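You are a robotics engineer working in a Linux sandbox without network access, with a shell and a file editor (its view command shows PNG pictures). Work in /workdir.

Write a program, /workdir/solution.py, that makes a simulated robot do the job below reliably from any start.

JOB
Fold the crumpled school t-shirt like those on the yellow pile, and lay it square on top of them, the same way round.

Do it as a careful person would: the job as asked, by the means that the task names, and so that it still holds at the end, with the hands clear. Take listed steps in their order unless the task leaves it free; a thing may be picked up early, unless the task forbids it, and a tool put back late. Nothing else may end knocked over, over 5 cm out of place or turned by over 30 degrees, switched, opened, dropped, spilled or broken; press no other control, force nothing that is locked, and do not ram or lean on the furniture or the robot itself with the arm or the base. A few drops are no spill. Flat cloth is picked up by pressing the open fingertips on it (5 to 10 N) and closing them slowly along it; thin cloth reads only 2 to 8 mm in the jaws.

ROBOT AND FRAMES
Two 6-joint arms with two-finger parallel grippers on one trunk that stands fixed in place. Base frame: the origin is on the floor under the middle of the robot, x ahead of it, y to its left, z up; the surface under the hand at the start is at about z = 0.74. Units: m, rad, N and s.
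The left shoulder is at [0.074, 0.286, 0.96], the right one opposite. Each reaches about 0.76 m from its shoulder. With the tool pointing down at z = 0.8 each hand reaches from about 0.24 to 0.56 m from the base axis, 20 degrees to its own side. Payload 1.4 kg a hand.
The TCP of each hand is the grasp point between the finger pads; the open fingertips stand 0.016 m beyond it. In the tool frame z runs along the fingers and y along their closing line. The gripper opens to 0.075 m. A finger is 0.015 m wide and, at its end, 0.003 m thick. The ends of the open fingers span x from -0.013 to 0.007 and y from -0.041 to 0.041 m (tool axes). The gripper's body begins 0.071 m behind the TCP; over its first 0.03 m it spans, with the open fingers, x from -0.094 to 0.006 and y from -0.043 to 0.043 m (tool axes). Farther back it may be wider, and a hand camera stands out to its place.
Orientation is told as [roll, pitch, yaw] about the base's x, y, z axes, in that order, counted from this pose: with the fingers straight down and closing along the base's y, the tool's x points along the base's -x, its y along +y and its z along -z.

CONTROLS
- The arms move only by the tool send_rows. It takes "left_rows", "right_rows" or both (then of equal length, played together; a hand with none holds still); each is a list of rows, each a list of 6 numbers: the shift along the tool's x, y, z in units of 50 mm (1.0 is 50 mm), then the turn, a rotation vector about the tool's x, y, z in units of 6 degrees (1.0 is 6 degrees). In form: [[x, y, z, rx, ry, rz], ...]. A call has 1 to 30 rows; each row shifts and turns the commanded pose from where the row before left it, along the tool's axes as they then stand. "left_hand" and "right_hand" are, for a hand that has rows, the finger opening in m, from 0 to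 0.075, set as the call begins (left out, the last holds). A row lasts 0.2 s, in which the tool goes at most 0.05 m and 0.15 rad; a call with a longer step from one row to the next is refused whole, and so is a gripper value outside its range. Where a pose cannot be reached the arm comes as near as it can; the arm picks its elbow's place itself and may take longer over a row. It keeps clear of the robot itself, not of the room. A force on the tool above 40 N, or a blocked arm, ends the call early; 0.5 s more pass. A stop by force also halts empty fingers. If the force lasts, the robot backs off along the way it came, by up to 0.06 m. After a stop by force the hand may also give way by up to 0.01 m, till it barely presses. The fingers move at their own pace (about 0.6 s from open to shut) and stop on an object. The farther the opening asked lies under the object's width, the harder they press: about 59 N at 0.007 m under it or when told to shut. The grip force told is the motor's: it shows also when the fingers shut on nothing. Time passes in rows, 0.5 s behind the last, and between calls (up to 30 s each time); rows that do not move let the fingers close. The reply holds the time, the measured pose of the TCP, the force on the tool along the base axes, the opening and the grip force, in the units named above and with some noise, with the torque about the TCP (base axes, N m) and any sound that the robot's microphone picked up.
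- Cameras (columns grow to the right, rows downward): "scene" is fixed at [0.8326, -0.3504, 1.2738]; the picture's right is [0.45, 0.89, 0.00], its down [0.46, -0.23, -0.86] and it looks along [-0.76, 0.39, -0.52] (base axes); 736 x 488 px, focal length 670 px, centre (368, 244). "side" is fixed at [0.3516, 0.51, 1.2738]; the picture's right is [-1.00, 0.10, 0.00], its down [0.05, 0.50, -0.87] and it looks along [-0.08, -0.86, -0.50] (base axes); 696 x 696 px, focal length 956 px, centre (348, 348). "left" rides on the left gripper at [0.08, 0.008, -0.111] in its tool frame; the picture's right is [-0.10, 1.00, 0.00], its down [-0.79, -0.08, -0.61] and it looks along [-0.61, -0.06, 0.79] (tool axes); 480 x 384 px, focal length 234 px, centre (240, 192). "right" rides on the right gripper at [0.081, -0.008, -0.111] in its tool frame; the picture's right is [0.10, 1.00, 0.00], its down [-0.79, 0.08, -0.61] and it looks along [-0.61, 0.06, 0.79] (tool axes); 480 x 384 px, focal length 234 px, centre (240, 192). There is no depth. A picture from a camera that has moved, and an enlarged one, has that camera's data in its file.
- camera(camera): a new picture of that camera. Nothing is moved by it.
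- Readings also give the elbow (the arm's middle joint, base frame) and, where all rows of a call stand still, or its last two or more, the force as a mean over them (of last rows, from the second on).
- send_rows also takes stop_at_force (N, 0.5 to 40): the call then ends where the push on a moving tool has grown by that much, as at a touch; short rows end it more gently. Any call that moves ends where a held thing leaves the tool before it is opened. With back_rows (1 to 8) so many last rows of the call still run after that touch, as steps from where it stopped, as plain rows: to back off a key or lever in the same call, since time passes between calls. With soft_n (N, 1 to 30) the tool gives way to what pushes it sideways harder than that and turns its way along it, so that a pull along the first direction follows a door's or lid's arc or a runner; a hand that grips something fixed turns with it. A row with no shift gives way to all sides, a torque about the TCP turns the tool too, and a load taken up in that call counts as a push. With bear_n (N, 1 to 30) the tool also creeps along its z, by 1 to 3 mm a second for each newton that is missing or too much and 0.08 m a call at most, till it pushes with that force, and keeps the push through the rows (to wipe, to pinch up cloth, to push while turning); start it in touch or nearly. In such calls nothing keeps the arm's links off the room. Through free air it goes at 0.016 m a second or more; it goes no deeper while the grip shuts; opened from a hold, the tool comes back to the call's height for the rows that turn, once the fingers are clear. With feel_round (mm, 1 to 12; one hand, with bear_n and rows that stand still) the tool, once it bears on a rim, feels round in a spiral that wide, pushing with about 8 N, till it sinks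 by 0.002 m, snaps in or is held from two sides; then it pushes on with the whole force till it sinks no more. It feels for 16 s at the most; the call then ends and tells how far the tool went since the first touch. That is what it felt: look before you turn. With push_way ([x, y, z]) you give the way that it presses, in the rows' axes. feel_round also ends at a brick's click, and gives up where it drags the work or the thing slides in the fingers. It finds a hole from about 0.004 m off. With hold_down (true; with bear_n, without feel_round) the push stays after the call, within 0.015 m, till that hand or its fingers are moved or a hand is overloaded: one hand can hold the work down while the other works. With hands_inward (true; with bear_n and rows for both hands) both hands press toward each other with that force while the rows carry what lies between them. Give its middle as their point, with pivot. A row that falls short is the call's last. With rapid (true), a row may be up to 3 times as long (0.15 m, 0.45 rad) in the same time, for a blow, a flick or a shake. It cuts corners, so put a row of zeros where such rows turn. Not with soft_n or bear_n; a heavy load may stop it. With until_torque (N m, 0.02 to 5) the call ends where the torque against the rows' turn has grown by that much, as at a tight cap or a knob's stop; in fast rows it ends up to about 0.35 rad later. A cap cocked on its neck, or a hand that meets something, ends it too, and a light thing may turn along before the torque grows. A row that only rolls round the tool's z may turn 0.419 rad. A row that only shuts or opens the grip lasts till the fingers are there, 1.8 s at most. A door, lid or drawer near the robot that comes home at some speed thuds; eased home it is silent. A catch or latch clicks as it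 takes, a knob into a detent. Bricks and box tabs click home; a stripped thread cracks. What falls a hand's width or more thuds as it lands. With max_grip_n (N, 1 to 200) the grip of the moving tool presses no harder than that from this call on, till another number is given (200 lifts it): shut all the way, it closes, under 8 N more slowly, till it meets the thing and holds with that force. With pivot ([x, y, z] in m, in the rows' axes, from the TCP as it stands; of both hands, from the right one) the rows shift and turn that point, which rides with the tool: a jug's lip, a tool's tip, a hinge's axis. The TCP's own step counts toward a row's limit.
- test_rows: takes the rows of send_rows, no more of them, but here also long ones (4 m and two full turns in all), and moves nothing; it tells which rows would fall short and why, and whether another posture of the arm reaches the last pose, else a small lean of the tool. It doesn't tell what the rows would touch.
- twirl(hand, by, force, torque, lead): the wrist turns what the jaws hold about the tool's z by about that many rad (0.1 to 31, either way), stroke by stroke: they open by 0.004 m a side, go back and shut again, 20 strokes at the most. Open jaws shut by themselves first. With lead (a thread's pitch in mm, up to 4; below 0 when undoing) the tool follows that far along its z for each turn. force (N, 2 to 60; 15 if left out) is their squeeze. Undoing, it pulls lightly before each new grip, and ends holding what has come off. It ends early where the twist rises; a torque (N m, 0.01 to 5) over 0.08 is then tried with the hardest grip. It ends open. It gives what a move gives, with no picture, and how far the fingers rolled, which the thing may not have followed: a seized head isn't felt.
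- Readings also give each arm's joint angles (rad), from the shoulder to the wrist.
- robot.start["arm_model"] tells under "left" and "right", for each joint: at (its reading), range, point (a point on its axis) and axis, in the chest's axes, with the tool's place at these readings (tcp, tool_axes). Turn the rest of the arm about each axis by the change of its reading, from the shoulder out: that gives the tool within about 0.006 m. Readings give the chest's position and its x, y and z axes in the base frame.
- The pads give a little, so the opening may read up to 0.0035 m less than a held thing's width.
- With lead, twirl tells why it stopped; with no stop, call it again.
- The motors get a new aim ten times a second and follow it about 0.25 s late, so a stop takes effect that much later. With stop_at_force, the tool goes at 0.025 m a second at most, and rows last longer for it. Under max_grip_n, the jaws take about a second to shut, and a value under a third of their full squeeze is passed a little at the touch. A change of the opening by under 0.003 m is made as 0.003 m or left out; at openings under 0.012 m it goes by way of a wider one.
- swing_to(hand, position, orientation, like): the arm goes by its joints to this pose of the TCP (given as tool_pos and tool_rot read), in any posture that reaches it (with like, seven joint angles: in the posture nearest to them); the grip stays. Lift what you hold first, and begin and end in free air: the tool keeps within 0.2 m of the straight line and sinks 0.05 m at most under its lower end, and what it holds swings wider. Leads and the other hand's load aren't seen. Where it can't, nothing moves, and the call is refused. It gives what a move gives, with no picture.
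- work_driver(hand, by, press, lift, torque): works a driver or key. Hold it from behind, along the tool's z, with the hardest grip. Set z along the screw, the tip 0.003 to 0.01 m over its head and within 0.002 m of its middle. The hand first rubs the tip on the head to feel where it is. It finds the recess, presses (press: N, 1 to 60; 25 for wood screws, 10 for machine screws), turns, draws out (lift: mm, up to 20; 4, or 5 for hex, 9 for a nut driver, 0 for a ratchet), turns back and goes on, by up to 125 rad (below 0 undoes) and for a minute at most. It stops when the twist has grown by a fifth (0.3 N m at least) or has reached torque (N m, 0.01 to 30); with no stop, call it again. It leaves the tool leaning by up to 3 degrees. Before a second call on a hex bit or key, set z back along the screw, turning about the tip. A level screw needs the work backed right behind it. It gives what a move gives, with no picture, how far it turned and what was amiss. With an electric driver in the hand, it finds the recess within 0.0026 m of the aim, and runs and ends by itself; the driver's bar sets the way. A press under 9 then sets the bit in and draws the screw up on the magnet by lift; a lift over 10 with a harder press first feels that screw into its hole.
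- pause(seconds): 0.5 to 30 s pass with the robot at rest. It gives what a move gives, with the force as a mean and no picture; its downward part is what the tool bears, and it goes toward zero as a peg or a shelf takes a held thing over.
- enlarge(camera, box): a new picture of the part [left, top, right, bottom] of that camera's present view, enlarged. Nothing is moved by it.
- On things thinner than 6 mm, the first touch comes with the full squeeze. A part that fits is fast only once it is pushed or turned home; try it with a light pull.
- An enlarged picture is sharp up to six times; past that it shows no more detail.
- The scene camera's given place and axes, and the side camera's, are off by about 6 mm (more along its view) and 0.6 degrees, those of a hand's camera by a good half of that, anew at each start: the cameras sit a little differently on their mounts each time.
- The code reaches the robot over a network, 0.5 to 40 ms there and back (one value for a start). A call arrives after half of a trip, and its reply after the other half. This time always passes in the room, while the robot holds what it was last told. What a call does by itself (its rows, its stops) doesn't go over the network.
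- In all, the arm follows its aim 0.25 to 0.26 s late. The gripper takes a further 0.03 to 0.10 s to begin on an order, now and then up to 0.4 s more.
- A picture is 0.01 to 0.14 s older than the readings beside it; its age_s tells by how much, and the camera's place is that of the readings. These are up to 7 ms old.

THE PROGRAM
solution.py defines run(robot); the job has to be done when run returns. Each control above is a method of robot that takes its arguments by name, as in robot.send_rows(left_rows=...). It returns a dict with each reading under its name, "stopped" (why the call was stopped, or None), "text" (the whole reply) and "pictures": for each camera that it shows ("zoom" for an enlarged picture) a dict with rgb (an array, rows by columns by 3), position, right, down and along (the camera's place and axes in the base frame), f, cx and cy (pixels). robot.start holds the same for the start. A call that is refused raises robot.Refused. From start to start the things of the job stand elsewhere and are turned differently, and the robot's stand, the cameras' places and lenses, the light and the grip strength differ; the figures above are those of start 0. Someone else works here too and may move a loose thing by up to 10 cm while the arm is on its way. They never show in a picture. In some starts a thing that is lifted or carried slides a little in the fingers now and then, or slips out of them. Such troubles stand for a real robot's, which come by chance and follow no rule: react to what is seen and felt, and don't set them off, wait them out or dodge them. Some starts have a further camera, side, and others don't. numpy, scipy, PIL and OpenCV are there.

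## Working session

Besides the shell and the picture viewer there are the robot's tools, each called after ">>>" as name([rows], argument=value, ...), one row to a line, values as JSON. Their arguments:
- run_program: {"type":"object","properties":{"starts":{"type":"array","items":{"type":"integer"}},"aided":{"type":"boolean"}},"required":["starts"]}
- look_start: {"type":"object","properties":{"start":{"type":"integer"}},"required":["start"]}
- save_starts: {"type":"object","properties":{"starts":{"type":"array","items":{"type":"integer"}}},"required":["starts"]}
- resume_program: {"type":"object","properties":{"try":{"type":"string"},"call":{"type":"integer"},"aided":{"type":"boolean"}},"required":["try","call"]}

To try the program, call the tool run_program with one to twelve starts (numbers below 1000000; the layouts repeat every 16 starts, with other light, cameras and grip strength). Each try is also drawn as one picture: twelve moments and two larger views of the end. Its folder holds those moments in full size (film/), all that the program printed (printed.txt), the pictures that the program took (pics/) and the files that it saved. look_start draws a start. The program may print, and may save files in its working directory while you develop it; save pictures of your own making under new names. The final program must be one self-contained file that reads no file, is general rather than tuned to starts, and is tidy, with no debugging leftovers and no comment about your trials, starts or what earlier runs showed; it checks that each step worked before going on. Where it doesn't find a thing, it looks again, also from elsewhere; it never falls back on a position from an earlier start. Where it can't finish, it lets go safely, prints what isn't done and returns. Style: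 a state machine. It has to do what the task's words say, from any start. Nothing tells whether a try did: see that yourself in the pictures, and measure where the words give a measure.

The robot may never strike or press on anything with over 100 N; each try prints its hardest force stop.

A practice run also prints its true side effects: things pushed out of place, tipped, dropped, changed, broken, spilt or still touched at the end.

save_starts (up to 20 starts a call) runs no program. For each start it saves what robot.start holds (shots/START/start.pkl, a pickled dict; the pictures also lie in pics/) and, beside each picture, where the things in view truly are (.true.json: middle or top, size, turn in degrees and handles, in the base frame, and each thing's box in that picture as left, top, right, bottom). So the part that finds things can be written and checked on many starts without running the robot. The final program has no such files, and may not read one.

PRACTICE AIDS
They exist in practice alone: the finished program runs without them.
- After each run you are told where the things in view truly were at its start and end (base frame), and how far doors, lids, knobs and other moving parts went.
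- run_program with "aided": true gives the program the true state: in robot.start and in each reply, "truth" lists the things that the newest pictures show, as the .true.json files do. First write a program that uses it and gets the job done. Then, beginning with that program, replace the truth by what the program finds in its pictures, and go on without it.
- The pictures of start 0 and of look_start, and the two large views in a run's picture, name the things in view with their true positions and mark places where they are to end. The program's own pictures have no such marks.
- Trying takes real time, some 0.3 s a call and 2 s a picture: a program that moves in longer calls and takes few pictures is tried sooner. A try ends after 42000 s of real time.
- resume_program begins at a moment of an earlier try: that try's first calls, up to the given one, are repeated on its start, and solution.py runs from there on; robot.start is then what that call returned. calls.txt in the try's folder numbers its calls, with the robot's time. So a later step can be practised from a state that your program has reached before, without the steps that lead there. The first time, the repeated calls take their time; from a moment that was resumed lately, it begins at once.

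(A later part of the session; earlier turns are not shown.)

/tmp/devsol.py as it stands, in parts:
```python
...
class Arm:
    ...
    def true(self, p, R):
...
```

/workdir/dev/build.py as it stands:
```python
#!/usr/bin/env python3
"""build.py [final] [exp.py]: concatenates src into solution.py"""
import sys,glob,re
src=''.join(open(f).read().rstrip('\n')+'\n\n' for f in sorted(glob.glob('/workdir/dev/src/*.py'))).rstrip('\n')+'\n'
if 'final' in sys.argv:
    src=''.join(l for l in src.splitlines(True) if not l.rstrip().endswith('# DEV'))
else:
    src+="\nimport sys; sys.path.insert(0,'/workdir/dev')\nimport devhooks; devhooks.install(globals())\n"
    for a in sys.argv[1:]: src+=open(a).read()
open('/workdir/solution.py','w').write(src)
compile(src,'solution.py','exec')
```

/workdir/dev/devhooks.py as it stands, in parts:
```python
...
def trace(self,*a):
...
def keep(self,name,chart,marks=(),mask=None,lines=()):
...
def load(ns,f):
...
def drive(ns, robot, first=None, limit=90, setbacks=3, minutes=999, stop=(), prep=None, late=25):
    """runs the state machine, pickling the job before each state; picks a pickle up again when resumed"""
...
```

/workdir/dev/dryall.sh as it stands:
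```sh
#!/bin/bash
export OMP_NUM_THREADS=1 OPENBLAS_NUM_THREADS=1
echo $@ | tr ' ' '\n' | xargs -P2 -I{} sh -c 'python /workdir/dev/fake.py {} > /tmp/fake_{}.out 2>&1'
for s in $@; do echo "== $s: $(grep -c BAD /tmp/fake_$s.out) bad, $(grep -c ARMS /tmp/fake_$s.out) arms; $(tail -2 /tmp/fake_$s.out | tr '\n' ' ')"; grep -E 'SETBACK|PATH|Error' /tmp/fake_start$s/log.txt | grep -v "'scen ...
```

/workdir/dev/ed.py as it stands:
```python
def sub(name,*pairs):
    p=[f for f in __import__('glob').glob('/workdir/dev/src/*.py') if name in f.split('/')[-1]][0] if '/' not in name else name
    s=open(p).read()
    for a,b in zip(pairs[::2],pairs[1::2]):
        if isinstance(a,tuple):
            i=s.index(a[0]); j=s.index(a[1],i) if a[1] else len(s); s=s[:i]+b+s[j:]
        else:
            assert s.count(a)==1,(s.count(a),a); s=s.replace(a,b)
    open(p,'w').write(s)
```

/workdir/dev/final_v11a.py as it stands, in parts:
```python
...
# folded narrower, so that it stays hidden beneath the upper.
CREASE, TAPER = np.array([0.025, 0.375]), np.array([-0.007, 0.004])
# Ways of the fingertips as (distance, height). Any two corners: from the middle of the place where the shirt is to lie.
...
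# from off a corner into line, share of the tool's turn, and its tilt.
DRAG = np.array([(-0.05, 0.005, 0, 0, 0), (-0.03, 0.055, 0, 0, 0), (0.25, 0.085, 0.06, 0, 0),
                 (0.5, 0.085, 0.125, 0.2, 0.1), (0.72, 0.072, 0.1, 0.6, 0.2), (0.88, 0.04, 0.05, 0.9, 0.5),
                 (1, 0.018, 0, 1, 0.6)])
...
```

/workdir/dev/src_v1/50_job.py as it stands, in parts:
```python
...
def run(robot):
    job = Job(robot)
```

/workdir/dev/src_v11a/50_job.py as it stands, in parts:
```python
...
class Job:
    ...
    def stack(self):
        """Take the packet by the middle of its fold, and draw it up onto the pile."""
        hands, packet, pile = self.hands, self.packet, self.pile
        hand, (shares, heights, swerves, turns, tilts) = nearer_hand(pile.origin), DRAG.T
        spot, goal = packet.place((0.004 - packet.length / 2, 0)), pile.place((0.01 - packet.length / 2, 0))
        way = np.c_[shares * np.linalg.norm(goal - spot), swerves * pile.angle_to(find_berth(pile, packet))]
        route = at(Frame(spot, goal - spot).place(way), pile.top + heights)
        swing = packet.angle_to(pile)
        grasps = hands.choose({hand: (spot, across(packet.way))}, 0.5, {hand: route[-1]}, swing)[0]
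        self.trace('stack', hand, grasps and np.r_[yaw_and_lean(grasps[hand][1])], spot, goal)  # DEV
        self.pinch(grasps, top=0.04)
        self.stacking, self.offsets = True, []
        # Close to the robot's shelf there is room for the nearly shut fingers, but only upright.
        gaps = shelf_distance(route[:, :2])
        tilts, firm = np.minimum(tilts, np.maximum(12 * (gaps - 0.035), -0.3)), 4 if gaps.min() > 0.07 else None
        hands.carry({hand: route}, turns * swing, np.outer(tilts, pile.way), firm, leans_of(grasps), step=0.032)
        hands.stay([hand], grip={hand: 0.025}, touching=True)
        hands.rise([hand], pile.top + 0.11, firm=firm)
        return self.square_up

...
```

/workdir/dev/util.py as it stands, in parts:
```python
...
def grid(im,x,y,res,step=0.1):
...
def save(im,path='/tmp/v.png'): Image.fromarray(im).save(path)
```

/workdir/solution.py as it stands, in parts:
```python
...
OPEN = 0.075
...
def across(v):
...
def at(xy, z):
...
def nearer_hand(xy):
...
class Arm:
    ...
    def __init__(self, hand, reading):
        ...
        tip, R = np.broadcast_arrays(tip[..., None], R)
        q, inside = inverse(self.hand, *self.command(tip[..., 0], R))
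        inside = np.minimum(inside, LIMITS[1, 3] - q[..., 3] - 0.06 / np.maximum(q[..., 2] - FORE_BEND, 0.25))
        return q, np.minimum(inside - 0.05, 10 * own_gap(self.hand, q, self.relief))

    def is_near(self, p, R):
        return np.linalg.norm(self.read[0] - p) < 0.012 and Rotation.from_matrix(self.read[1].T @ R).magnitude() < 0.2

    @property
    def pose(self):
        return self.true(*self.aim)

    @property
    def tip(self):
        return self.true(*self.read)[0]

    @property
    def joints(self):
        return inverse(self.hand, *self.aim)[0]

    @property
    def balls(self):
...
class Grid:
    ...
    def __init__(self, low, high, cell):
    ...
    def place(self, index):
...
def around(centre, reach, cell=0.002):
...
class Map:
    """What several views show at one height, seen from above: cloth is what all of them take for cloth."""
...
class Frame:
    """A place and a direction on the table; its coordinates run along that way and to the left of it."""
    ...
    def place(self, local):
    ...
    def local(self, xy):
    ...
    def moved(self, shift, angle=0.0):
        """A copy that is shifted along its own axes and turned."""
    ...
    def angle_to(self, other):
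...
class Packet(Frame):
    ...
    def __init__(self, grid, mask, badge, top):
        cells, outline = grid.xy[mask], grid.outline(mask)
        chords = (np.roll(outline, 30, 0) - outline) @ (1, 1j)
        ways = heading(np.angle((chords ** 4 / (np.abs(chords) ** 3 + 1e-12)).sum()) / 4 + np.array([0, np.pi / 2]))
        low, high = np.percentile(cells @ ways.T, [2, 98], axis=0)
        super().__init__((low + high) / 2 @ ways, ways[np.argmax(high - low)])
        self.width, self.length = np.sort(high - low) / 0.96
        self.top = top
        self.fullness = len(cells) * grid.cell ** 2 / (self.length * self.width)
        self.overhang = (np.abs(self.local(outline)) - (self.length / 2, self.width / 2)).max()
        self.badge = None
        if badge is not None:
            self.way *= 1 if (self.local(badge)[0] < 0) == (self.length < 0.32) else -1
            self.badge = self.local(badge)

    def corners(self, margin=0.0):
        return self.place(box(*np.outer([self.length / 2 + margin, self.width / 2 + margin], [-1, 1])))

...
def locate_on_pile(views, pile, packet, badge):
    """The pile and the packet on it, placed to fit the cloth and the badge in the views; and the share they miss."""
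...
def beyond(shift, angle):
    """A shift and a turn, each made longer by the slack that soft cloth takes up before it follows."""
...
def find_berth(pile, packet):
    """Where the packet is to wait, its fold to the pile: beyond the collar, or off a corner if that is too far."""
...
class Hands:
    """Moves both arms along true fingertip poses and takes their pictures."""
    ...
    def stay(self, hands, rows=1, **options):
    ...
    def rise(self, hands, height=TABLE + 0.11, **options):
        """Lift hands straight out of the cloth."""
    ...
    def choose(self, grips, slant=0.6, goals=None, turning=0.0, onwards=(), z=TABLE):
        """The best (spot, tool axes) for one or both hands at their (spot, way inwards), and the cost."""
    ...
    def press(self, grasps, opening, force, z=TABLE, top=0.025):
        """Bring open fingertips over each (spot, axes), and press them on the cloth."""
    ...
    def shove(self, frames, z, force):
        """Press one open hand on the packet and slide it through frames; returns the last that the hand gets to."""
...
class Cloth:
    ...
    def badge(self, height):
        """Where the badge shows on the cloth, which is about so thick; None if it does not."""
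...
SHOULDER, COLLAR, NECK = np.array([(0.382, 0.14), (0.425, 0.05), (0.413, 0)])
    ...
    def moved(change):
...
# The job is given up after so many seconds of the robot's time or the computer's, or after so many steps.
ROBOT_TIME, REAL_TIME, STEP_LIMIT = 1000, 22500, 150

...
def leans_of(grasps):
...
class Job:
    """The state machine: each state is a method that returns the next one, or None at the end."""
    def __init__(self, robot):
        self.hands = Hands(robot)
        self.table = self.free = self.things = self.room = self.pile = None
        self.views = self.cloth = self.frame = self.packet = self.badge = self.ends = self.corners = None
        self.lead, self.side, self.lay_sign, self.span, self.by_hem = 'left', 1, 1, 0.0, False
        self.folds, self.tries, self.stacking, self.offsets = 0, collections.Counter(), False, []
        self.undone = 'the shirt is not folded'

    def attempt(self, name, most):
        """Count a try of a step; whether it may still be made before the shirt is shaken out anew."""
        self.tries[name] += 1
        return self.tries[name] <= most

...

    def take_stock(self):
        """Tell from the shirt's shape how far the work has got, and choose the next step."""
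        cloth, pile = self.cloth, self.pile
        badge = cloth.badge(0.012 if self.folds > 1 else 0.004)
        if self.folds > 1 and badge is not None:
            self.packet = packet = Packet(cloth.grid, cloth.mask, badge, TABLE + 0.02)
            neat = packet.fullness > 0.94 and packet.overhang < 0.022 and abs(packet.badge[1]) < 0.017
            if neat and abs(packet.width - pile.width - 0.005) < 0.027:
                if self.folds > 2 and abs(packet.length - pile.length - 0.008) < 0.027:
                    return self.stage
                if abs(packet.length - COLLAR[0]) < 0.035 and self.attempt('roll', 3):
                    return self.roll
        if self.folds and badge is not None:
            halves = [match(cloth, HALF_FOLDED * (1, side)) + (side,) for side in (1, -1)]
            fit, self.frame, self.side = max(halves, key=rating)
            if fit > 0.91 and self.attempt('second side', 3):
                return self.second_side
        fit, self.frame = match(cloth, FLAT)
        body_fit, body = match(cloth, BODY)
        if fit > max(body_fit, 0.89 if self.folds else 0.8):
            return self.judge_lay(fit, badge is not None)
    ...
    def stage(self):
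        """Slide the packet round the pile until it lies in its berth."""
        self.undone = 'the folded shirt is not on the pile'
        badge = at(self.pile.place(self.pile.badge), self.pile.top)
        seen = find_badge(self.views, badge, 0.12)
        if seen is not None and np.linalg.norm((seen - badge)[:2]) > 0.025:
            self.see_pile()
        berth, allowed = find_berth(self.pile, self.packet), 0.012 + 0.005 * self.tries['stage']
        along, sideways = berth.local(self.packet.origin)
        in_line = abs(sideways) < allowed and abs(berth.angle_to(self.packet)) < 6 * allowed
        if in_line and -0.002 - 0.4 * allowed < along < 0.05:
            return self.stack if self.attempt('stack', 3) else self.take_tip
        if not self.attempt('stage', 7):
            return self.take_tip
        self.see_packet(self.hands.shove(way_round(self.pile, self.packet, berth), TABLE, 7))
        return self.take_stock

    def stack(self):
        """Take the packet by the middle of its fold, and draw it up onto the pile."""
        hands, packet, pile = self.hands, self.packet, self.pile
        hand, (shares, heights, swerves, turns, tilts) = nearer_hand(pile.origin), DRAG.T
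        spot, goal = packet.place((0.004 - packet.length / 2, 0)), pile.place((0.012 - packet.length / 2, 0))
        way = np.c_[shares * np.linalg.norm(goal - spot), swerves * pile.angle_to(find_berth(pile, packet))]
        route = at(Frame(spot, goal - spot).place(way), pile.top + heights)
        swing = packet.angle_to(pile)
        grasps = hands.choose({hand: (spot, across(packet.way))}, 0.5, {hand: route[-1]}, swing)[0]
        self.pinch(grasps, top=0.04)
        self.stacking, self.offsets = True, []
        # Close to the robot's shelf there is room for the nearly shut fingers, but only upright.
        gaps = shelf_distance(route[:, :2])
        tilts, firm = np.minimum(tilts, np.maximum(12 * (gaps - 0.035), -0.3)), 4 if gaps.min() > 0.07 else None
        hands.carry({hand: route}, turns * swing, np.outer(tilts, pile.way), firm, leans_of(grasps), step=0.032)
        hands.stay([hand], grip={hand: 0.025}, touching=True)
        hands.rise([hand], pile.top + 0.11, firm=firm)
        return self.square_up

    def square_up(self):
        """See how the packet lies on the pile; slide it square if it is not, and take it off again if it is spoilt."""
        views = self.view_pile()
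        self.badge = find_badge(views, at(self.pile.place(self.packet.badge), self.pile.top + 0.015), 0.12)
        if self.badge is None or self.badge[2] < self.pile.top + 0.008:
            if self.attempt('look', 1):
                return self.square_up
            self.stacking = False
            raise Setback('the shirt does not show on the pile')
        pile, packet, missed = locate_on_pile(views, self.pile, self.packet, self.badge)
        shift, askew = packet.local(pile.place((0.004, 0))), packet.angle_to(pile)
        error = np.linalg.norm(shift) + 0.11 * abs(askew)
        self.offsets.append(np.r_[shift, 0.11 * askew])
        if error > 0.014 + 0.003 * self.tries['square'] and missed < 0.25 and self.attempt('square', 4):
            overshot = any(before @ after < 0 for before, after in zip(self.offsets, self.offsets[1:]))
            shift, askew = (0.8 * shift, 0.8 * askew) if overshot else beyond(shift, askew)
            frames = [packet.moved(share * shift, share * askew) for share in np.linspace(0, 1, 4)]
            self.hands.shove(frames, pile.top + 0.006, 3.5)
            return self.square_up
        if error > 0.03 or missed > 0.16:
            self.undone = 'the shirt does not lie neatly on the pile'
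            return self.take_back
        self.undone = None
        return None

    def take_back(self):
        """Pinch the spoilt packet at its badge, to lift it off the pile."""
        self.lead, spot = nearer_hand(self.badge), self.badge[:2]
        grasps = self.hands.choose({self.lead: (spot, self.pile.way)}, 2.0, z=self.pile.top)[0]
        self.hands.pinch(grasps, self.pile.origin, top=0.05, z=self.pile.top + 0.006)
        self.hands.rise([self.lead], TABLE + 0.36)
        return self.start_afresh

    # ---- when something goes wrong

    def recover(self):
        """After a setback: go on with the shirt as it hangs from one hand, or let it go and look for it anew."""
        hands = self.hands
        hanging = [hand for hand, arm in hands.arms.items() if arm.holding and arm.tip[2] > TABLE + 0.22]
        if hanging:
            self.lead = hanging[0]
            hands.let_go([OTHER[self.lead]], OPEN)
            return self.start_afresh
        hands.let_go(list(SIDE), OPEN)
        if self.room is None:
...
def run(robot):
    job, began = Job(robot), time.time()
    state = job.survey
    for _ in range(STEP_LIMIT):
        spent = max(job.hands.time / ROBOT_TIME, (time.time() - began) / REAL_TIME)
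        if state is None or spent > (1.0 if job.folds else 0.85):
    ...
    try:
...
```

```bash
cd /workdir; cat dev/rects.py | head -30; ls runs | tail -40 | tr '\n' ' '; for f in runs/036*/log.txt; do echo $f; grep -E "\] (pile|packet) \[" $f | grep -v truth | sed -E 's/\[([0-9]+) ([0-9]+s) [0-9]+\]/\2/' | cut -c1-150; done | head -150
```

```text
"""true rectangle of the shirt against the pile at each look on the pile"""
import sys,glob,os,pickle,re,ast
import numpy as np
for run in sys.argv[1:]:
  for dname in sorted(glob.glob(f'/workdir/runs/{run}_start*')):
    s=int(dname.split('start')[-1]); log=open(dname+'/log.txt').read() if os.path.exists(dname+'/log.txt') else ''
    for f in sorted(glob.glob(dname+'/m*_stacked.pkl')):
        t=pickle.load(open(f,'rb'))['truth']; n=int(os.path.basename(f)[1:5])
        L=[l for l in log.splitlines() if l.startswith(f'[{n} ') and 'stacked truth' in l]; P=[l for l in log.splitlines() if l.startswith(f'[{n} ') and 'on pile' in l]
        box=ast.literal_eval(L[0][L[0].index('{'):]).get(0.77)
        if not box: continue
        a=np.radians(box[2]+90); ax=np.array([[np.cos(a),np.sin(a)],[-np.sin(a),np.cos(a)]])
        c=(np.array(t['corners'])[:,:2]-box[:2])@ax.T; e=[c[1]-c[0],c[2]-c[1]]; e.sort(key=lambda v:-abs(v[0])/np.linalg.norm(v))
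        ang=np.degrees(np.arctan(e[0][1]/e[0][0]))
        print(run,s,n,'L %3.0f W %3.0f'%tuple(1000*np.linalg.norm(v) for v in e),'ang %5.1f'%ang,'mid',(c.mean(0)*1000).round().astype(int),'centre',(((np.array(t['centre'][:2])-box[:2])@ax.T)*1000).round().astype(int),'neck',(((np.array(t['neck'][:2])-box[:2])@ax.T)*1000).round().astype(int),'top',t['top_z'],'open',t['lies_open'],'|',P[0][P[0].index('shift'):])
030_start50 030_start51 030_start53 030_start54 030_start55 030_start56 030_start57 030_start58 030_start59 030_start60 031_start50 032_start68 032_start77 032_start78 033_start64 033_start65 033_start66 033_start67 033_start69 033_start70 033_start71 033_start72 033_start73 033_start74 033_start75 033_start76 034_start4 035_start13 036_start108 036_start80 036_start81 036_start82 036_start83 036_start85 036_start86 036_start87 036_start88 036_start89 036_start90 036_start92 runs/036_start108/log.txt
65s pile [ 0.684 -0.257] [0.701 0.714] 0.7740778863169154 0.20696063934491837 0.18076726870955193 [-0.033  0.002] 0.9976555600926934
219s packet [0.43 0.09] [-0.682  0.731] [0.424 0.167 0.983 0.009] [0.078 0.006] 0.7519999999999987
245s pile [ 0.683 -0.256] [0.7   0.714] 0.771271962771395 0.2070888671385275 0.18224123172838372 [-0.032  0.001] 0.9961809823203243
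248s packet [0.506 0.014] [-0.689  0.725] [0.222 0.179 0.998 0.009] [-0.02   0.006] 0.771444950671937
263s packet [0.68  0.036] [-0.197  0.98 ] [0.214 0.179 0.996 0.011] [-0.02   0.009] 0.7723834551220561
280s packet [0.682 0.03 ] [-0.171  0.985] [0.214 0.181 0.997 0.011] [-0.022  0.01 ] 0.7663001636096691
296s packet [0.681 0.033] [-0.122  0.993] [0.214 0.182 0.995 0.01 ] [-0.022  0.012] 0.7677970255437389
318s on pile [ 0.649 -0.258  0.804] pile [ 0.683 -0.256] 0.0 shift [-0.005 -0.016] -0.157 0.034 missed 0.099
334s on pile [ 0.668 -0.264  0.802] pile [ 0.681 -0.255] 0.0 shift [-0.007  0.007] -0.018 0.012 missed 0.109
runs/036_start80/log.txt
27s pile [ 0.353 -0.465] [0.999 0.033] 0.7746875224124905 0.2099089381286359 0.1775502535390759 [-0.032  0.002] 0.9973869924503861
188s packet [ 0.382 -0.009] [-0.334 -0.943] [0.42  0.178 0.996 0.013] [0.077 0.004] 0.7590652136776675
220s pile [ 0.352 -0.465] [1.    0.029] 0.7750152702456954 0.20950952174641074 0.17755515123897148 [-0.032  0.002] 0.997325371751127
224s packet [0.414 0.089] [-0.306 -0.952] [0.229 0.193 0.989 0.008] [-0.025  0.005] 0.7624037038928232
249s packet [ 0.631 -0.453] [0.994 0.112] [0.23  0.196 0.986 0.012] [-0.026  0.005] 0.7573987559192747
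269s on pile [ 0.326 -0.484  0.796] pile [ 0.352 -0.465] 0.0 shift [-0.004  0.026] 0.21 0.05 missed 0.089
286s on pile [ 0.332 -0.468  0.796] pile [ 0.352 -0.465] 0.0 shift [-0.007  0.012] 0.245 0.041 missed 0.089
302s on pile [ 0.329 -0.462  0.797] pile [ 0.352 -0.465] 0.0 shift [-0.003  0.008] 0.158 0.025 missed 0.096
319s on pile [ 0.33  -0.456  0.799] pile [ 0.352 -0.465] 0.0 shift [-0.004  0.003] 0.123 0.018 missed 0.116
runs/036_start81/log.txt
34s pile [ 0.35  -0.715] [1.    0.021] 0.7758928658020531 0.20903365014014436 0.17879037606422243 [-0.032  0.002] 0.9951514749931664
280s packet [0.449 0.017] [-0.808  0.589] [0.425 0.173 0.994 0.011] [0.073 0.   ] 0.7520000000000026
310s pile [ 0.35  -0.712] [1.    0.021] 0.7757466693937243 0.20674977068034925 0.17904529620677578 [-0.032  0.001] 0.9970399483135508
316s packet [ 0.538 -0.047] [-0.822  0.57 ] [0.227 0.192 0.997 0.011] [-0.023  0.005] 0.7593663016910127
341s packet [ 0.628 -0.666] [0.998 0.064] [0.221 0.191 0.998 0.01 ] [-0.023  0.004] 0.7567427497127541
358s packet [ 0.621 -0.712] [0.997 0.075] [0.221 0.192 0.995 0.009] [-0.023  0.004] 0.7578950700656447
378s on pile [ 0.325 -0.708  0.8  ] pile [ 0.35  -0.712] 0.0 shift [-0.001 -0.003] -0.087 0.013 missed 0.075
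394s on pile [ 0.328 -0.708  0.799] pile [ 0.35  -0.712] 0.0 shift [-0.002 -0.002] -0.052 0.008 missed 0.069
runs/036_start82/log.txt
29s pile [ 0.3   -0.414] [0.999 0.032] 0.7747163050720783 0.2107058998148141 0.17695486489025322 [-0.031  0.002] 0.9969576850518
236s packet [0.39  0.003] [-0.444 -0.896] [0.424 0.179 1.    0.012] [ 0.077 -0.003] 0.7586117827354093
270s pile [ 0.299 -0.413] [1.    0.027] 0.7752793891556042 0.20855915026256633 0.17621989776164057 [-0.031  0.002] 0.9966186543225835
276s packet [0.452 0.093] [-0.353 -0.936] [0.223 0.196 0.993 0.013] [-0.021 -0.003] 0.7611277290583466
298s packet [ 0.558 -0.416] [1.    0.011] [0.221 0.19  0.992 0.013] [-0.018 -0.003] 0.7581182523077747
321s on pile [ 0.284 -0.423  0.798] pile [ 0.299 -0.413] 0.0 shift [-0.004  0.007] 0.07 0.016 missed 0.067
338s on pile [ 0.283 -0.418  0.8  ] pile [ 0.299 -0.413] 0.0 shift [0.    0.001] 0.0 0.001 missed 0.076
runs/036_start83/log.txt
27s pile [ 0.295 -0.714] [1.    0.015] 0.7773997742289566 0.2061348967249229 0.1793887047640772 [-0.032  0.001] 0.9955035181315265
33s pile [ 0.297 -0.714] [1.   0.02] 0.7741553246042827 0.21173532851822932 0.18000180486455683 [-0.033  0.001] 0.9937883951959997
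276s packet [0.461 0.001] [-0.772  0.636] [0.423 0.175 0.992 0.009] [0.079 0.018] 0.7574365883647814
591s packet [ 0.452 -0.011] [ 0.515 -0.857] [0.417 0.175 0.98  0.008] [ 0.076 -0.004] 0.7525399201125291
620s pile [ 0.295 -0.715] [1.    0.016] 0.7727054859036279 0.21259243821345133 0.18160506445600935 [-0.033  0.001] 0.9932691575904786
624s packet [0.402 0.079] [ 0.491 -0.871] [0.225 0.199 0.978 0.01 ] [-0.021 -0.009] 0.7673008504024057
645s packet [ 0.559 -0.641] [0.995 0.104] [0.223 0.198 0.986 0.009] [-0.02  -0.011] 0.7566891090270326
662s packet [ 0.572 -0.719] [ 1.    -0.012] [0.224 0.2   0.985 0.01 ] [-0.022 -0.011] 0.7589431971957252
684s on pile [ 0.277 -0.725  0.798] pile [ 0.295 -0.715] 0.0 shift [-0.002 -0.001] 0.018 0.004 missed 0.117
runs/036_start85/log.txt
34s pile [ 0.401 -0.665] [1.   0.03] 0.7701551931224968 0.20477578422703777 0.17864212225459944 [-0.03   0.001] 0.9958016936991155
217s packet [ 0.402 -0.035] [-0.49   0.872] [0.421 0.167 0.991 0.009] [0.079 0.   ] 0.7585729812125143
247s pile [ 0.402 -0.668] [1.    0.025] 0.7745092826242029 0.2106757236818891 0.18082398597042787 [-0.033  0.002] 0.9961353658672752
251s packet [ 0.464 -0.122] [-0.461  0.887] [0.214 0.185 0.998 0.011] [-0.022  0.003] 0.7685489325198507
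276s packet [ 0.649 -0.653] [0.973 0.231] [0.214 0.196 0.998 0.009] [-0.021  0.   ] 0.7585428465129541
292s packet [ 0.668 -0.668] [0.985 0.175] [0.215 0.198 0.995 0.009] [-0.019 -0.002] 0.751543448743197
313s pile [ 0.404 -0.669] [1.    0.023] 0.7724285334348516 0.21149669630271142 0.18184425223187126 [-0.033  0.002] 0.9960618637329877
326s packet [ 0.689 -0.682] [0.956 0.294] [0.21  0.196 0.993 0.007] [-0.022  0.004] 0.7646166300368442
345s packet [ 0.688 -0.676] [0.976 0.219] [0.215 0.197 0.997 0.009] [-0.023  0.002] 0.7548389313263956
361s pile [ 0.403 -0.667] [1.    0.029] 0.769024206012202 0.2118218941987954 0.18094807657163214 [-0.032  0.002] 0.9962230890153014
376s packet [ 0.688 -0.676] [0.976 0.219] [0.212 0.195 0.991 0.008] [-0.025  0.006] 0.7638013555444412
399s on pile [ 0.396 -0.672  0.797] pile [ 0.403 -0.667] 0.0 shift [-0.019  0.01 ] 0.035 0.025 missed 0.118
415s on pile [ 0.38  -0.661  0.793] pile [ 0.403 -0.667] 0.0 shift [-0.004  0.002] 0.07 0.013 missed 0.133
runs/036_start86/log.txt
27s pile [ 0.402 -0.514] [1.    0.024] 0.7741751107840528 0.21044524396938372 0.17954819361013716 [-0.032  0.001] 0.9963725505217375
291s packet [ 0.376 -0.008] [-0.331 -0.944] [0.422 0.172 1.001 0.009] [0.08  0.001] 0.7617796952015845
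319s pile [ 0.401 -0.515] [1.    0.028] 0.7756807190403266 0.2083681645931665 0.17863944169984666 [-0.031  0.002] 0.9967016806540927
323s packet [0.423 0.089] [-0.283 -0.959] [0.219 0.191 0.997 0.01 ] [-0.02   0.002] 0.7694223914565623
344s packet [ 0.655 -0.392] [1.    0.012] [0.223 0.189 0.993 0.011] [-0.015  0.001] 0.7545641825198571
361s packet [ 0.663 -0.51 ] [0.997 0.079] [0.224 0.189 0.993 0.01 ] [-0.016  0.001] 0.7568234938588803
381s on pile [ 0.378 -0.522  0.804] pile [ 0.401 -0.515] 0.0 shift [0.003 0.013] 0.14 0.028 missed 0.074
397s on pile [ 0.386 -0.51   0.8  ] pile [ 0.401 -0.515] 0.0 shift [-0.004 -0.001] -0.018 0.006 missed 0.096
runs/036_start87/log.txt
27s pile [ 0.401 -0.416] [1.    0.028] 0.7736032210268133 0.21082040867455235 0.17748218234377727 [-0.032  0.002] 0.9975180654190813
201s packet [0.396 0.013] [-0.454 -0.891] [0.422 0.179 0.994 0.021] [0.079 0.02 ] 0.7519999999999989
363s packet [0.364 0.003] [-0.352  0.936] [0.423 0.173 0.98  0.013] [ 0.076 -0.001] 0.751999999999999
393s pile [ 0.399 -0.415] [1.    0.029] 0.7743790648749881 0.2091997894549789 0.17777472895772845 [-0.032  0.002] 0.9976758576135365
396s packet [ 0.402 -0.088] [-0.339  0.941] [0.219 0.192 0.989 0.01 ] [-0.028 -0.003] 0.7637455466327013
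415s packet [ 0.653 -0.397] [0.995 0.101] [0.215 0.199 0.983 0.013] [-0.025 -0.011] 0.7547757590089872
435s on pile [ 0.372 -0.426  0.8  ] pile [ 0.399 -0.415] 0.0 shift [-0.002  0.007] 0.14 0.023 missed 0.133
450s on pile [ 0.374 -0.417  0.799] pile [ 0.4   -0.427] 0.0 shift [-0.001 -0.022] -0.07 0.03 missed 0.112
465s on pile [ 0.375 -0.424  0.798] pile [ 0.399 -0.415] 0.0 shift [-0.    -0.001] -0.035 0.005 missed 0.137
runs/036_start88/log.txt
26s pile [ 0.402 -0.313] [1.    0.022] 0.7763592019345038 0.20954587525878662 0.1760588255826745 [-0.032  0.001] 0.995652202060701
178s packet [0.371 0.028] [-0.351  0.936] [0.419 0.172 0.992 0.011] [ 0.077 -0.013] 0.7519999999999967
204s pile [ 0.401 -0.314] [1.    0.026] 0.7769397637691072 0.2077445598268229 0.17636813351778977 [-0.031  0.001] 0.996192082644042
207s packet [ 0.409 -0.067] [-0.35   0.937] [0.225 0.193 0.989 0.011] [-0.02  -0.009] 0.7625284729958418
226s packet [ 0.673 -0.3  ] [ 0.999 -0.051] [0.219 0.196 0.987 0.009] [-0.017 -0.018] 0.7574107127002282
403s packet [0.365 0.026] [-0.358  0.934] [0.419 0.167 0.961 0.013] [ 0.075 -0.005] 0.7520000000000008
438s pile [ 0.401 -0.314] [0.999 0.032] 0.7767079981801126 0.20834507361278487 0.17707748474626137 [-0.032  0.001] 0.9961721533516827
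444s packet [ 0.398 -0.079] [-0.405  0.914] [0.218 0.186 0.976 0.01 ] [-0.027 -0.001] 0.75594402951658
463s packet [ 0.671 -0.3  ] [ 0.995 -0.097] [0.213 0.185 0.985 0.011] [-0.022 -0.009] 0.7609903783913399
478s packet [ 0.663 -0.306] [0.99  0.142] [0.217 0.186 0.982 0.01 ] [-0.024 -0.007] 0.7573782824488715
501s on pile [ 0.374 -0.319  0.799] pile [ 0.401 -0.314] 0.0 shift [ 0.003 -0.002] 0.0 0.004 missed 0.143
runs/036_start89/log.txt
26s pile [ 0.297 -0.114] [1.   0.03] 0.7753271813813828 0.21542781945860282 0.17427260269818204 [-0.029  0.001] 0.9956538884544647
238s packet [0.458 0.194] [-0.749  0.663] [0.422 0.153 0.999 0.01 ] [ 0.072 -0.004] 0.7519999999999997
266s pile [ 0.298 -0.113] [1.    0.028] 0.7746137734686853 0.21522014875459342 0.17508135210595932 [-0.029  0.001] 0.9964694535153991
270s packet [0.549 0.128] [-0.745  0.667] [0.223 0.17  0.997 0.008] [-0.028 -0.001] 0.7768189152036866
291s packet [ 0.562 -0.046] [ 0.999 -0.048] [0.221 0.164 0.993 0.01 ] [-0.027 -0.013] 0.7820307486108525
306s packet [ 0.563 -0.112] [0.989 0.145] [0.217 0.169 0.993 0.01 ] [-0.026 -0.013] 0.7783557155761632
324s on pile [ 0.267 -0.123  0.802] pile [ 0.298 -0.113] 0.0 shift [0.002 0.003] 0.245 0.031 missed 0.152
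339s on pile [ 0.279 -0.121  0.802] pile [ 0.298 -0.113] 0.0 shift [-0.009 -0.001] 0.158 0.026 missed 0.124
354s on pile [ 0.272 -0.119  0.804] pile [ 0.298 -0.113] 0.0 shift [ 0.001 -0.001] 0.158 0.019 missed 0.143
369s on pile [ 0.273 -0.126  0.803] pile [ 0.298 -0.113] 0.0 shift [-0.002  0.003] 0.087 0.014 missed 0.117
runs/036_start90/log.txt
33s pile [ 0.402 -0.714] [1.    0.015] 0.7784139935891026 0.2047709085720869 0.17936594068985828 [-0.032  0.001] 0.9965986851952636
262s packet [ 0.383 -0.011] [-0.467  0.884] [0.424 0.171 0.993 0.011] [0.077 0.005] 0.7577436198327203
292s pile [ 0.401 -0.713] [1.    0.017] 0.778008204744892 0.20474057637532522 0.17937019898482573 [-0.032  0.001] 0.9974851044394202
296s packet [ 0.432 -0.101] [-0.509  0.861] [0.215 0.182 0.993 0.009] [-0.027  0.005] 0.770107518123612
315s packet [ 0.661 -0.593] [1.    0.007] [0.213 0.184 0.998 0.009] [-0.02   0.002] 0.7560693933794818
332s packet [ 0.653 -0.717] [ 1. -0.] [0.215 0.183 0.986 0.008] [-0.024  0.003] 0.7643228448929953
352s on pile [ 0.375 -0.707  0.802] pile [ 0.401 -0.713] 0.0 shift [ 0.    -0.006] -0.105 0.018 missed 0.078
368s on pile [ 0.377 -0.712  0.802] pile [ 0.401 -0.713] 0.0 shift [-0.002 -0.003] -0.087 0.013 missed 0.07
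runs/036_start92/log.txt
25s pile [ 0.68  -0.256] [0.7   0.714] 0.7739059853518373 0.20168084723855176 0.1783592689775855 [-0.033  0.001] 0.998786586601052
174s packet [0.408 0.051] [-0.318 -0.948] [0.424 0.176 1.    0.011] [ 0.078 -0.001] 0.7577662684049824
203s pile [ 0.681 -0.257] [0.695 0.719] 0.773410272634588 0.2018635574016988 0.17821363365472093 [-0.033  0.001] 0.9985868437564509
207s packet [0.44  0.154] [-0.335 -0.942] [0.212 0.2   0.991 0.012] [-0.025 -0.002] 0.7644480386741532
228s packet [0.609 0.051] [-0.375  0.927] [0.203 0.2   0.993 0.011] [-0.028  0.002] 0.7593401677493626
244s packet [0.674 0.02 ] [-0.265  0.964] [0.205 0.198 0.994 0.01 ] [-0.026  0.003] 0.7592094530893411
260s packet [0.668 0.022] [-0.196  0.981] [0.205 0.201 0.994 0.01 ] [-0.026  0.004] 0.7582381211553817
277s packet [0.668 0.019] [-0.183  0.983] [0.205 0.2   0.994 0.01 ] [-0.027  0.005] 0.7570304882178158
298s on pile [ 0.659 -0.268  0.799] pile [ 0.681 -0.257] 0.0 shift [-0.009 -0.007] -0.192 0.033 missed 0.143
313s on pile [ 0.663 -0.27   0.798] pile [ 0.681 -0.257] 0.0 shift [-0.009 -0.005] -0.175 0.03 missed 0.118
329s on pile [ 0.663 -0.284  0.797] pile [ 0.688 -0.25 ] 0.0 shift [ 0.014 -0.003] -0.21 0.037 missed 0.148
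346s on pile [ 0.673 -0.266  0.795] pile [ 0.681 -0.257] 0.0 shift [-0.016  0.002] -0.105 0.027 missed 0.182
362s on pile [ 0.665 -0.279  0.795] pile [ 0.693 -0.244] 0.0 shift [0.02  0.001] -0.105 0.031 missed 0.17
644s packet [ 0.392 -0.006] [-0.498  0.867] [0.421 0.167 1.    0.01 ] [0.076 0.   ] 0.7567923797638538
674s pile [ 0.68  -0.258] [0.689 0.725] 0.7744108863159975 0.20053832875986774 0.1784512732086692 [-0.033  0.001] 0.9993762953475451
679s packet [ 0.446 -0.1  ] [-0.508  0.861] [0.208 0.19  0.991 0.01 ] [-0.026 -0.001] 0.7617336584293211
696s packet [0.673 0.021] [0.054 0.999] [0.207 0.186 0.991 0.01 ] [-0.024  0.005] 0.7629155789341797
717s on pile [ 0.646 -0.26   0.799] pile [ 0.68  -0.258] 0.0 shift [-0.011 -0.026] -0.298 0.061 missed 0.093
734s on pile [ 0.666 -0.266  0.798] pile [ 0.68  -0.258] 0.0 shift [-0.007 -0.006] -0.07 0.017 missed 0.078
750s on pile [ 0.668 -0.279  0.798] pile [ 0.678 -0.256] 0.0 shift [-0.001  0.012] 0.053 0.017 missed 0.117
```

```bash
cd /workdir; grep -n "Packet(" dev/src/*.py; cat > /tmp/e1.py <<'EOF'
import sys; sys.path.insert(0,'/workdir/dev')
from ed import sub
sub('25_scene',
("        super().__init__((low + high) / 2 @ ways, ways[np.argmax(high - low)])","    def corners(self"),
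'''        middle, sizes = (low + high) / 2 @ ways, (high - low) / 0.96
        # The badge lies off the middle along the length, which tells the axes of a nearly square packet apart.
        along = np.argmax(sizes + np.abs(ways @ (badge[:2] - middle)))
        super().__init__(middle, ways[along])
        self.length, self.width, self.top = sizes[along], sizes[1 - along], top
        self.way *= 1 if (self.local(badge)[0] < 0) == (self.length < 0.32) else -1
        self.badge = self.local(badge)
        self.fullness = len(cells) * grid.cell ** 2 / (self.length * self.width)
        self.overhang = (np.abs(self.local(outline)) - (self.length / 2, self.width / 2)).max()

''')
sub('50_job',
"np.array([-0.007, 0.004])","np.array([-0.006, 0.002])",
"(0.25, 0.085, 0.06, 0, 0)","(0.25, 0.08, 0.06, 0, 0)",
"(0.5, 0.085, 0.125, 0.2, 0.1), (0.72, 0.072,","(0.5, 0.08, 0.125, 0.2, 0.1), (0.72, 0.07,",
"ROBOT_TIME, REAL_TIME, STEP_LIMIT = 1000, 22500, 150","ROBOT_TIME, REAL_TIME, STEP_LIMIT = 1500, 25000, 220",
"        self.hands = Hands(robot)\n","        self.hands, self.began = Hands(robot), time.time()\n",
"self.packet = self.badge = self.ends = self.corners = None","self.packet = self.placed = self.badge = self.ends = self.corners = None",
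"    def attempt(self, name, most):",
'''    @property
    def spent(self):
        """The share of the time that is used up."""
        return max(self.hands.time / ROBOT_TIME, (time.time() - self.began) / REAL_TIME)

    def attempt(self, name, most):''',
"    def take_stock(self):",
'''    def is_neat(self, length, width):
        """Whether the packet is a full rectangle of about this size; with time left, more is asked of it."""
        packet, grace = self.packet, 0.0 if self.spent < 0.5 else 0.005
        return (packet.fullness > 0.97 - 6 * grace and packet.overhang < 0.018 + grace and abs(packet.badge[1]) < 0.017
                and abs(packet.length - length) < 0.027 + grace and abs(packet.width - width) < 0.018 + grace)

    def take_stock(self):''',
("            neat = packet.fullness > 0.94","        if self.folds and badge is not None:"),
'''            if self.folds > 2 and self.is_neat(pile.length + 0.008, pile.width + 0.012):
                return self.stage
            if self.is_neat(COLLAR[0], pile.width - 0.003) and self.attempt('roll', 3):
                return self.roll
            print('the folds are not neat')
''',
"< 6 * allowed","< 10 * allowed",
("        spot, goal = packet.place((0.004 - packet.length / 2, 0))","        self.trace('stack'"),
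'''        swing, aside = packet.angle_to(pile), 0.0
        for _ in range(2):
            spot, goal = packet.place((0.004 - packet.length / 2, aside)), pile.place((0.01 - packet.length / 2, aside))
            grasps = hands.choose({hand: (spot, across(packet.way))}, 0.5, {hand: goal}, swing)[0]
            # The fingers' ends lie to one side of their middle, and more so the more they lean.
            aside = 0.005 + 0.02 * leans_of(grasps)[hand] @ across(packet.way) if grasps else 0.0
        way = np.c_[shares * np.linalg.norm(goal - spot), swerves * pile.angle_to(find_berth(pile, packet))]
        route = at(Frame(spot, goal - spot).place(way), pile.top + heights)
''',
("        pile, packet, missed = locate_on_pile","    def take_back(self):"),
'''        pile, packet, missed = locate_on_pile(views, self.pile, self.packet, self.badge)
        shift, askew = packet.local(pile.place((0.002, 0))), packet.angle_to(pile)
        error, self.placed = np.linalg.norm(shift) + 0.11 * abs(askew), packet
        self.offsets.append(np.r_[shift, 0.11 * askew])
        self.trace('on pile', self.badge, 'pile', pile.origin, round(self.pile.angle_to(pile), 3), 'shift', shift, round(askew, 3), round(error, 3), 'missed', round(missed, 3))  # DEV
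        self.keep('stacked', Map(views, around(pile.origin, 0.24), pile.top + 0.008), lines=[(pile.corners(), (255, 0, 0)), (packet.corners(), (0, 0, 255))])  # DEV
        allowed = 0.014 + 0.003 * (self.tries['square'] + self.tries['smooth'])
        if error > allowed and missed < 0.25 and self.attempt('square', 3):
            overshot = any(before @ after < 0 for before, after in zip(self.offsets, self.offsets[1:]))
            shift, askew = (0.8 * shift, 0.8 * askew) if overshot else beyond(shift, askew)
            frames = [packet.moved(share * shift, share * askew) for share in np.linspace(0, 1, 4)]
            self.hands.shove(frames, pile.top + 0.006, 3.5, 0.015)
            return self.square_up
        if error < 0.03 and missed < 0.2 and self.attempt('smooth', 1):
            return self.smooth
        grace = 0.0 if self.spent < 0.5 else 0.006
        if error > 0.024 + grace or missed > 0.115 + 7 * grace:
            self.undone = 'the shirt does not lie neatly on the pile'
            print(self.undone)
            return self.take_back if self.spent < 0.68 else None
        self.undone = None
        return None

    def smooth(self):
        """Press the fingertips lightly on the packet and spread them, at several places along its middle."""
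        hands, hand, top = self.hands, nearer_hand(self.pile.origin), self.pile.top
        for along in (-0.07, -0.015, 0.04):
            grasps = hands.choose({hand: (self.placed.place((along, 0)), self.placed.way)}, 0.4, z=top)[0]
            if grasps:
                hands.press(grasps, 0.03, 3, top + 0.006, 0.045)
                hands.stay([hand], 3, grip={hand: OPEN}, touching=True)
                hands.rise([hand], top + 0.11, firm=2)
        return self.square_up

''',
("    job, began = Job(robot), time.time()","            break"),
'''    job = Job(robot)
    state = job.survey
    for _ in range(STEP_LIMIT):
        if state is None or job.spent > (1.0 if job.folds else 0.85):
''')
EOF
python /tmp/e1.py; cat > dev/exp2.py <<'EOF'
def run(robot):
    devhooks.drive(globals(),robot,setbacks=5,minutes=200,limit=220)
EOF
python dev/build.py dev/exp2.py; sed -n '/    def stack(self)/,/    def square_up/p' solution.py
```

```text
dev/src/25_scene.py:140:class Packet(Frame):
dev/src/25_scene.py:175:            return Packet(grid, blob, badge, badge[2])
dev/src/50_job.py:164:            self.packet = packet = Packet(cloth.grid, cloth.mask, badge, TABLE + 0.02)
    def stack(self):
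        """Take the packet by the middle of its fold, and draw it up onto the pile."""
        hands, packet, pile = self.hands, self.packet, self.pile
        hand, (shares, heights, swerves, turns, tilts) = nearer_hand(pile.origin), DRAG.T
        swing, aside = packet.angle_to(pile), 0.0
        for _ in range(2):
            spot, goal = packet.place((0.004 - packet.length / 2, aside)), pile.place((0.01 - packet.length / 2, aside))
            grasps = hands.choose({hand: (spot, across(packet.way))}, 0.5, {hand: goal}, swing)[0]
            # The fingers' ends lie to one side of their middle, and more so the more they lean.
            aside = 0.005 + 0.02 * leans_of(grasps)[hand] @ across(packet.way) if grasps else 0.0
        way = np.c_[shares * np.linalg.norm(goal - spot), swerves * pile.angle_to(find_berth(pile, packet))]
        route = at(Frame(spot, goal - spot).place(way), pile.top + heights)
        self.trace('stack', hand, grasps and np.r_[yaw_and_lean(grasps[hand][1])], spot, goal)  # DEV
        self.pinch(grasps, top=0.04)
        self.stacking, self.offsets = True, []
        # Close to the robot's shelf there is room for the nearly shut fingers, but only upright.
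        gaps = shelf_distance(route[:, :2])
        tilts, firm = np.minimum(tilts, np.maximum(12 * (gaps - 0.035), -0.3)), 4 if gaps.min() > 0.07 else None
        hands.carry({hand: route}, turns * swing, np.outer(tilts, pile.way), firm, leans_of(grasps), step=0.032)
        hands.stay([hand], grip={hand: 0.025}, touching=True)
        hands.rise([hand], pile.top + 0.11, firm=firm)
        return self.square_up

    def square_up(self):
```

```bash
cd /workdir; python - <<'EOF'
import sys; sys.path.insert(0,'/workdir/dev')
from ed import sub
sub('50_job',"            # The fingers' ends lie to one side of their middle, and more so the more they lean.\n","            # The pinch is set a little aside, by the tool's lean, so that the packet trails straight.\n")
EOF
python dev/build.py dev/exp2.py; (dev/dryall.sh 1 12 7 10 > /tmp/dry.txt 2>&1 &) ; ls runs/034_start4 runs/035_start13 runs/032_start68 | head -70; ls shots | head -30
```

```text
runs/032_start68:
calls.txt
film.png
printed.txt
solution.py

runs/034_start4:
pics

runs/035_start13:
pics
0
1
10
11
12
13
14
15
2
3
4
5
6
7
8
9
```

```bash
cd /workdir; ls runs/034_start4/pics runs/035_start13/pics shots/4/pics shots/14/pics; python - <<'EOF'
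from PIL import Image
import glob
ims=[Image.open(f'/workdir/shots/{s}/pics/'+[f for f in sorted(__import__("os").listdir(f'/workdir/shots/{s}/pics')) if f.endswith('scene.png')][0]).convert('RGB') for s in (4,13,14,12)]
w,h=ims[0].size
W=Image.new('RGB',(2*736,2*500))
for i,im in enumerate(ims): W.paste(im.resize((736,490)),((i%2)*736,(i//2)*500))
W.save('/tmp/v.png')
EOF
for s in 4 13 14; do python - <<EOF
import json,glob
f=sorted(glob.glob('/workdir/shots/$s/pics/*scene*.true.json'))[0]
t=json.load(open(f))
for x in (t if isinstance(t,list) else t.get('things',t)): print($s,{k:v for k,v in x.items() if k in('name','centre','middle','size','yaw','top_z','corners')})
EOF
done
```

```text
runs/034_start4/pics:
000_left.json
000_left.png
000_right.json
000_right.png
000_scene.json
000_scene.png
000_side.json
000_side.png

runs/035_start13/pics:
000_left.json
000_left.png
000_right.json
000_right.png
000_scene.json
000_scene.png
000_side.json
000_side.png

shots/14/pics:
000_left.json
000_left.png
000_left.true.json
000_right.json
000_right.png
000_right.true.json
000_scene.json
000_scene.png
000_scene.true.json
000_side.json
000_side.png
000_side.true.json

shots/4/pics:
000_left.json
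000_left.png
000_left.true.json
000_right.json
000_right.png
000_right.true.json
000_scene.json
000_scene.png
000_scene.true.json
000_side.json
000_side.png
000_side.true.json
4 {'name': 'yellow school t-shirt', 'centre': [0.343, 0.374, 0.77], 'corners': [[0.314, 0.269, 0.742], [0.423, 0.315, 0.775], [0.4, 0.456, 0.79], [0.218, 0.402, 0.758]], 'top_z': 0.818}
13 {'name': 'yellow school t-shirt', 'centre': [0.356, 0.339, 0.77], 'corners': [[0.309, 0.241, 0.742], [0.424, 0.267, 0.775], [0.427, 0.41, 0.79], [0.237, 0.39, 0.758]], 'top_z': 0.818}
14 {'name': 'yellow school t-shirt', 'centre': [0.43, 0.334, 0.77], 'corners': [[0.477, 0.246, 0.775], [0.517, 0.384, 0.789], [0.328, 0.413, 0.758], [0.359, 0.251, 0.742]], 'top_z': 0.818}
```

View /tmp/v.png

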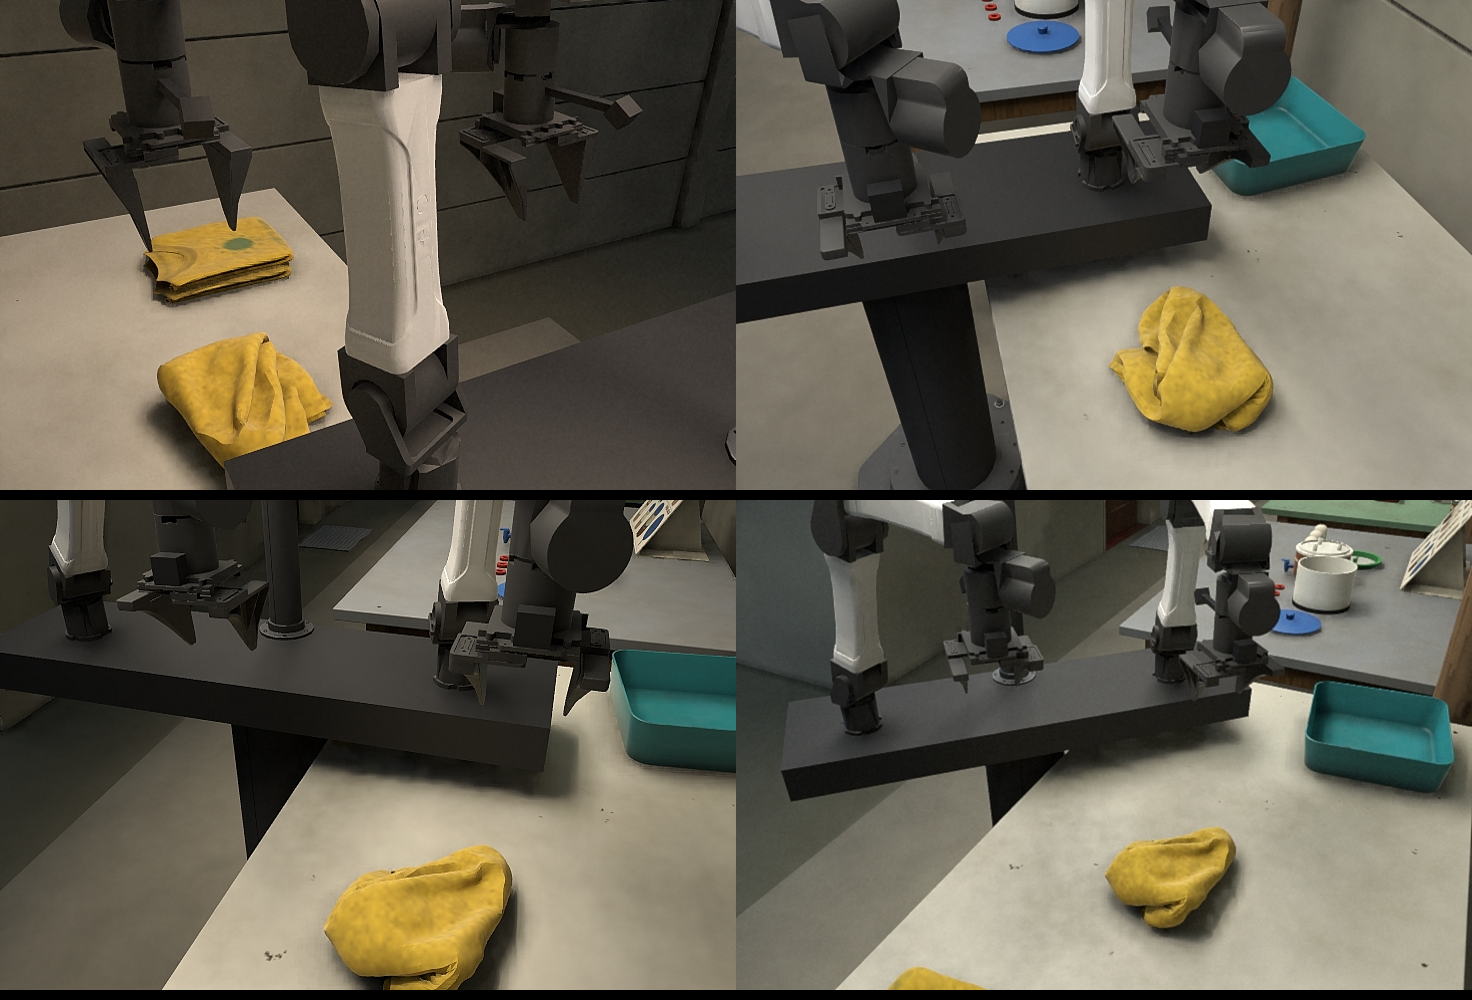

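```bash
sleep 100; cat /tmp/dry.txt
```

```text
(no output)
```

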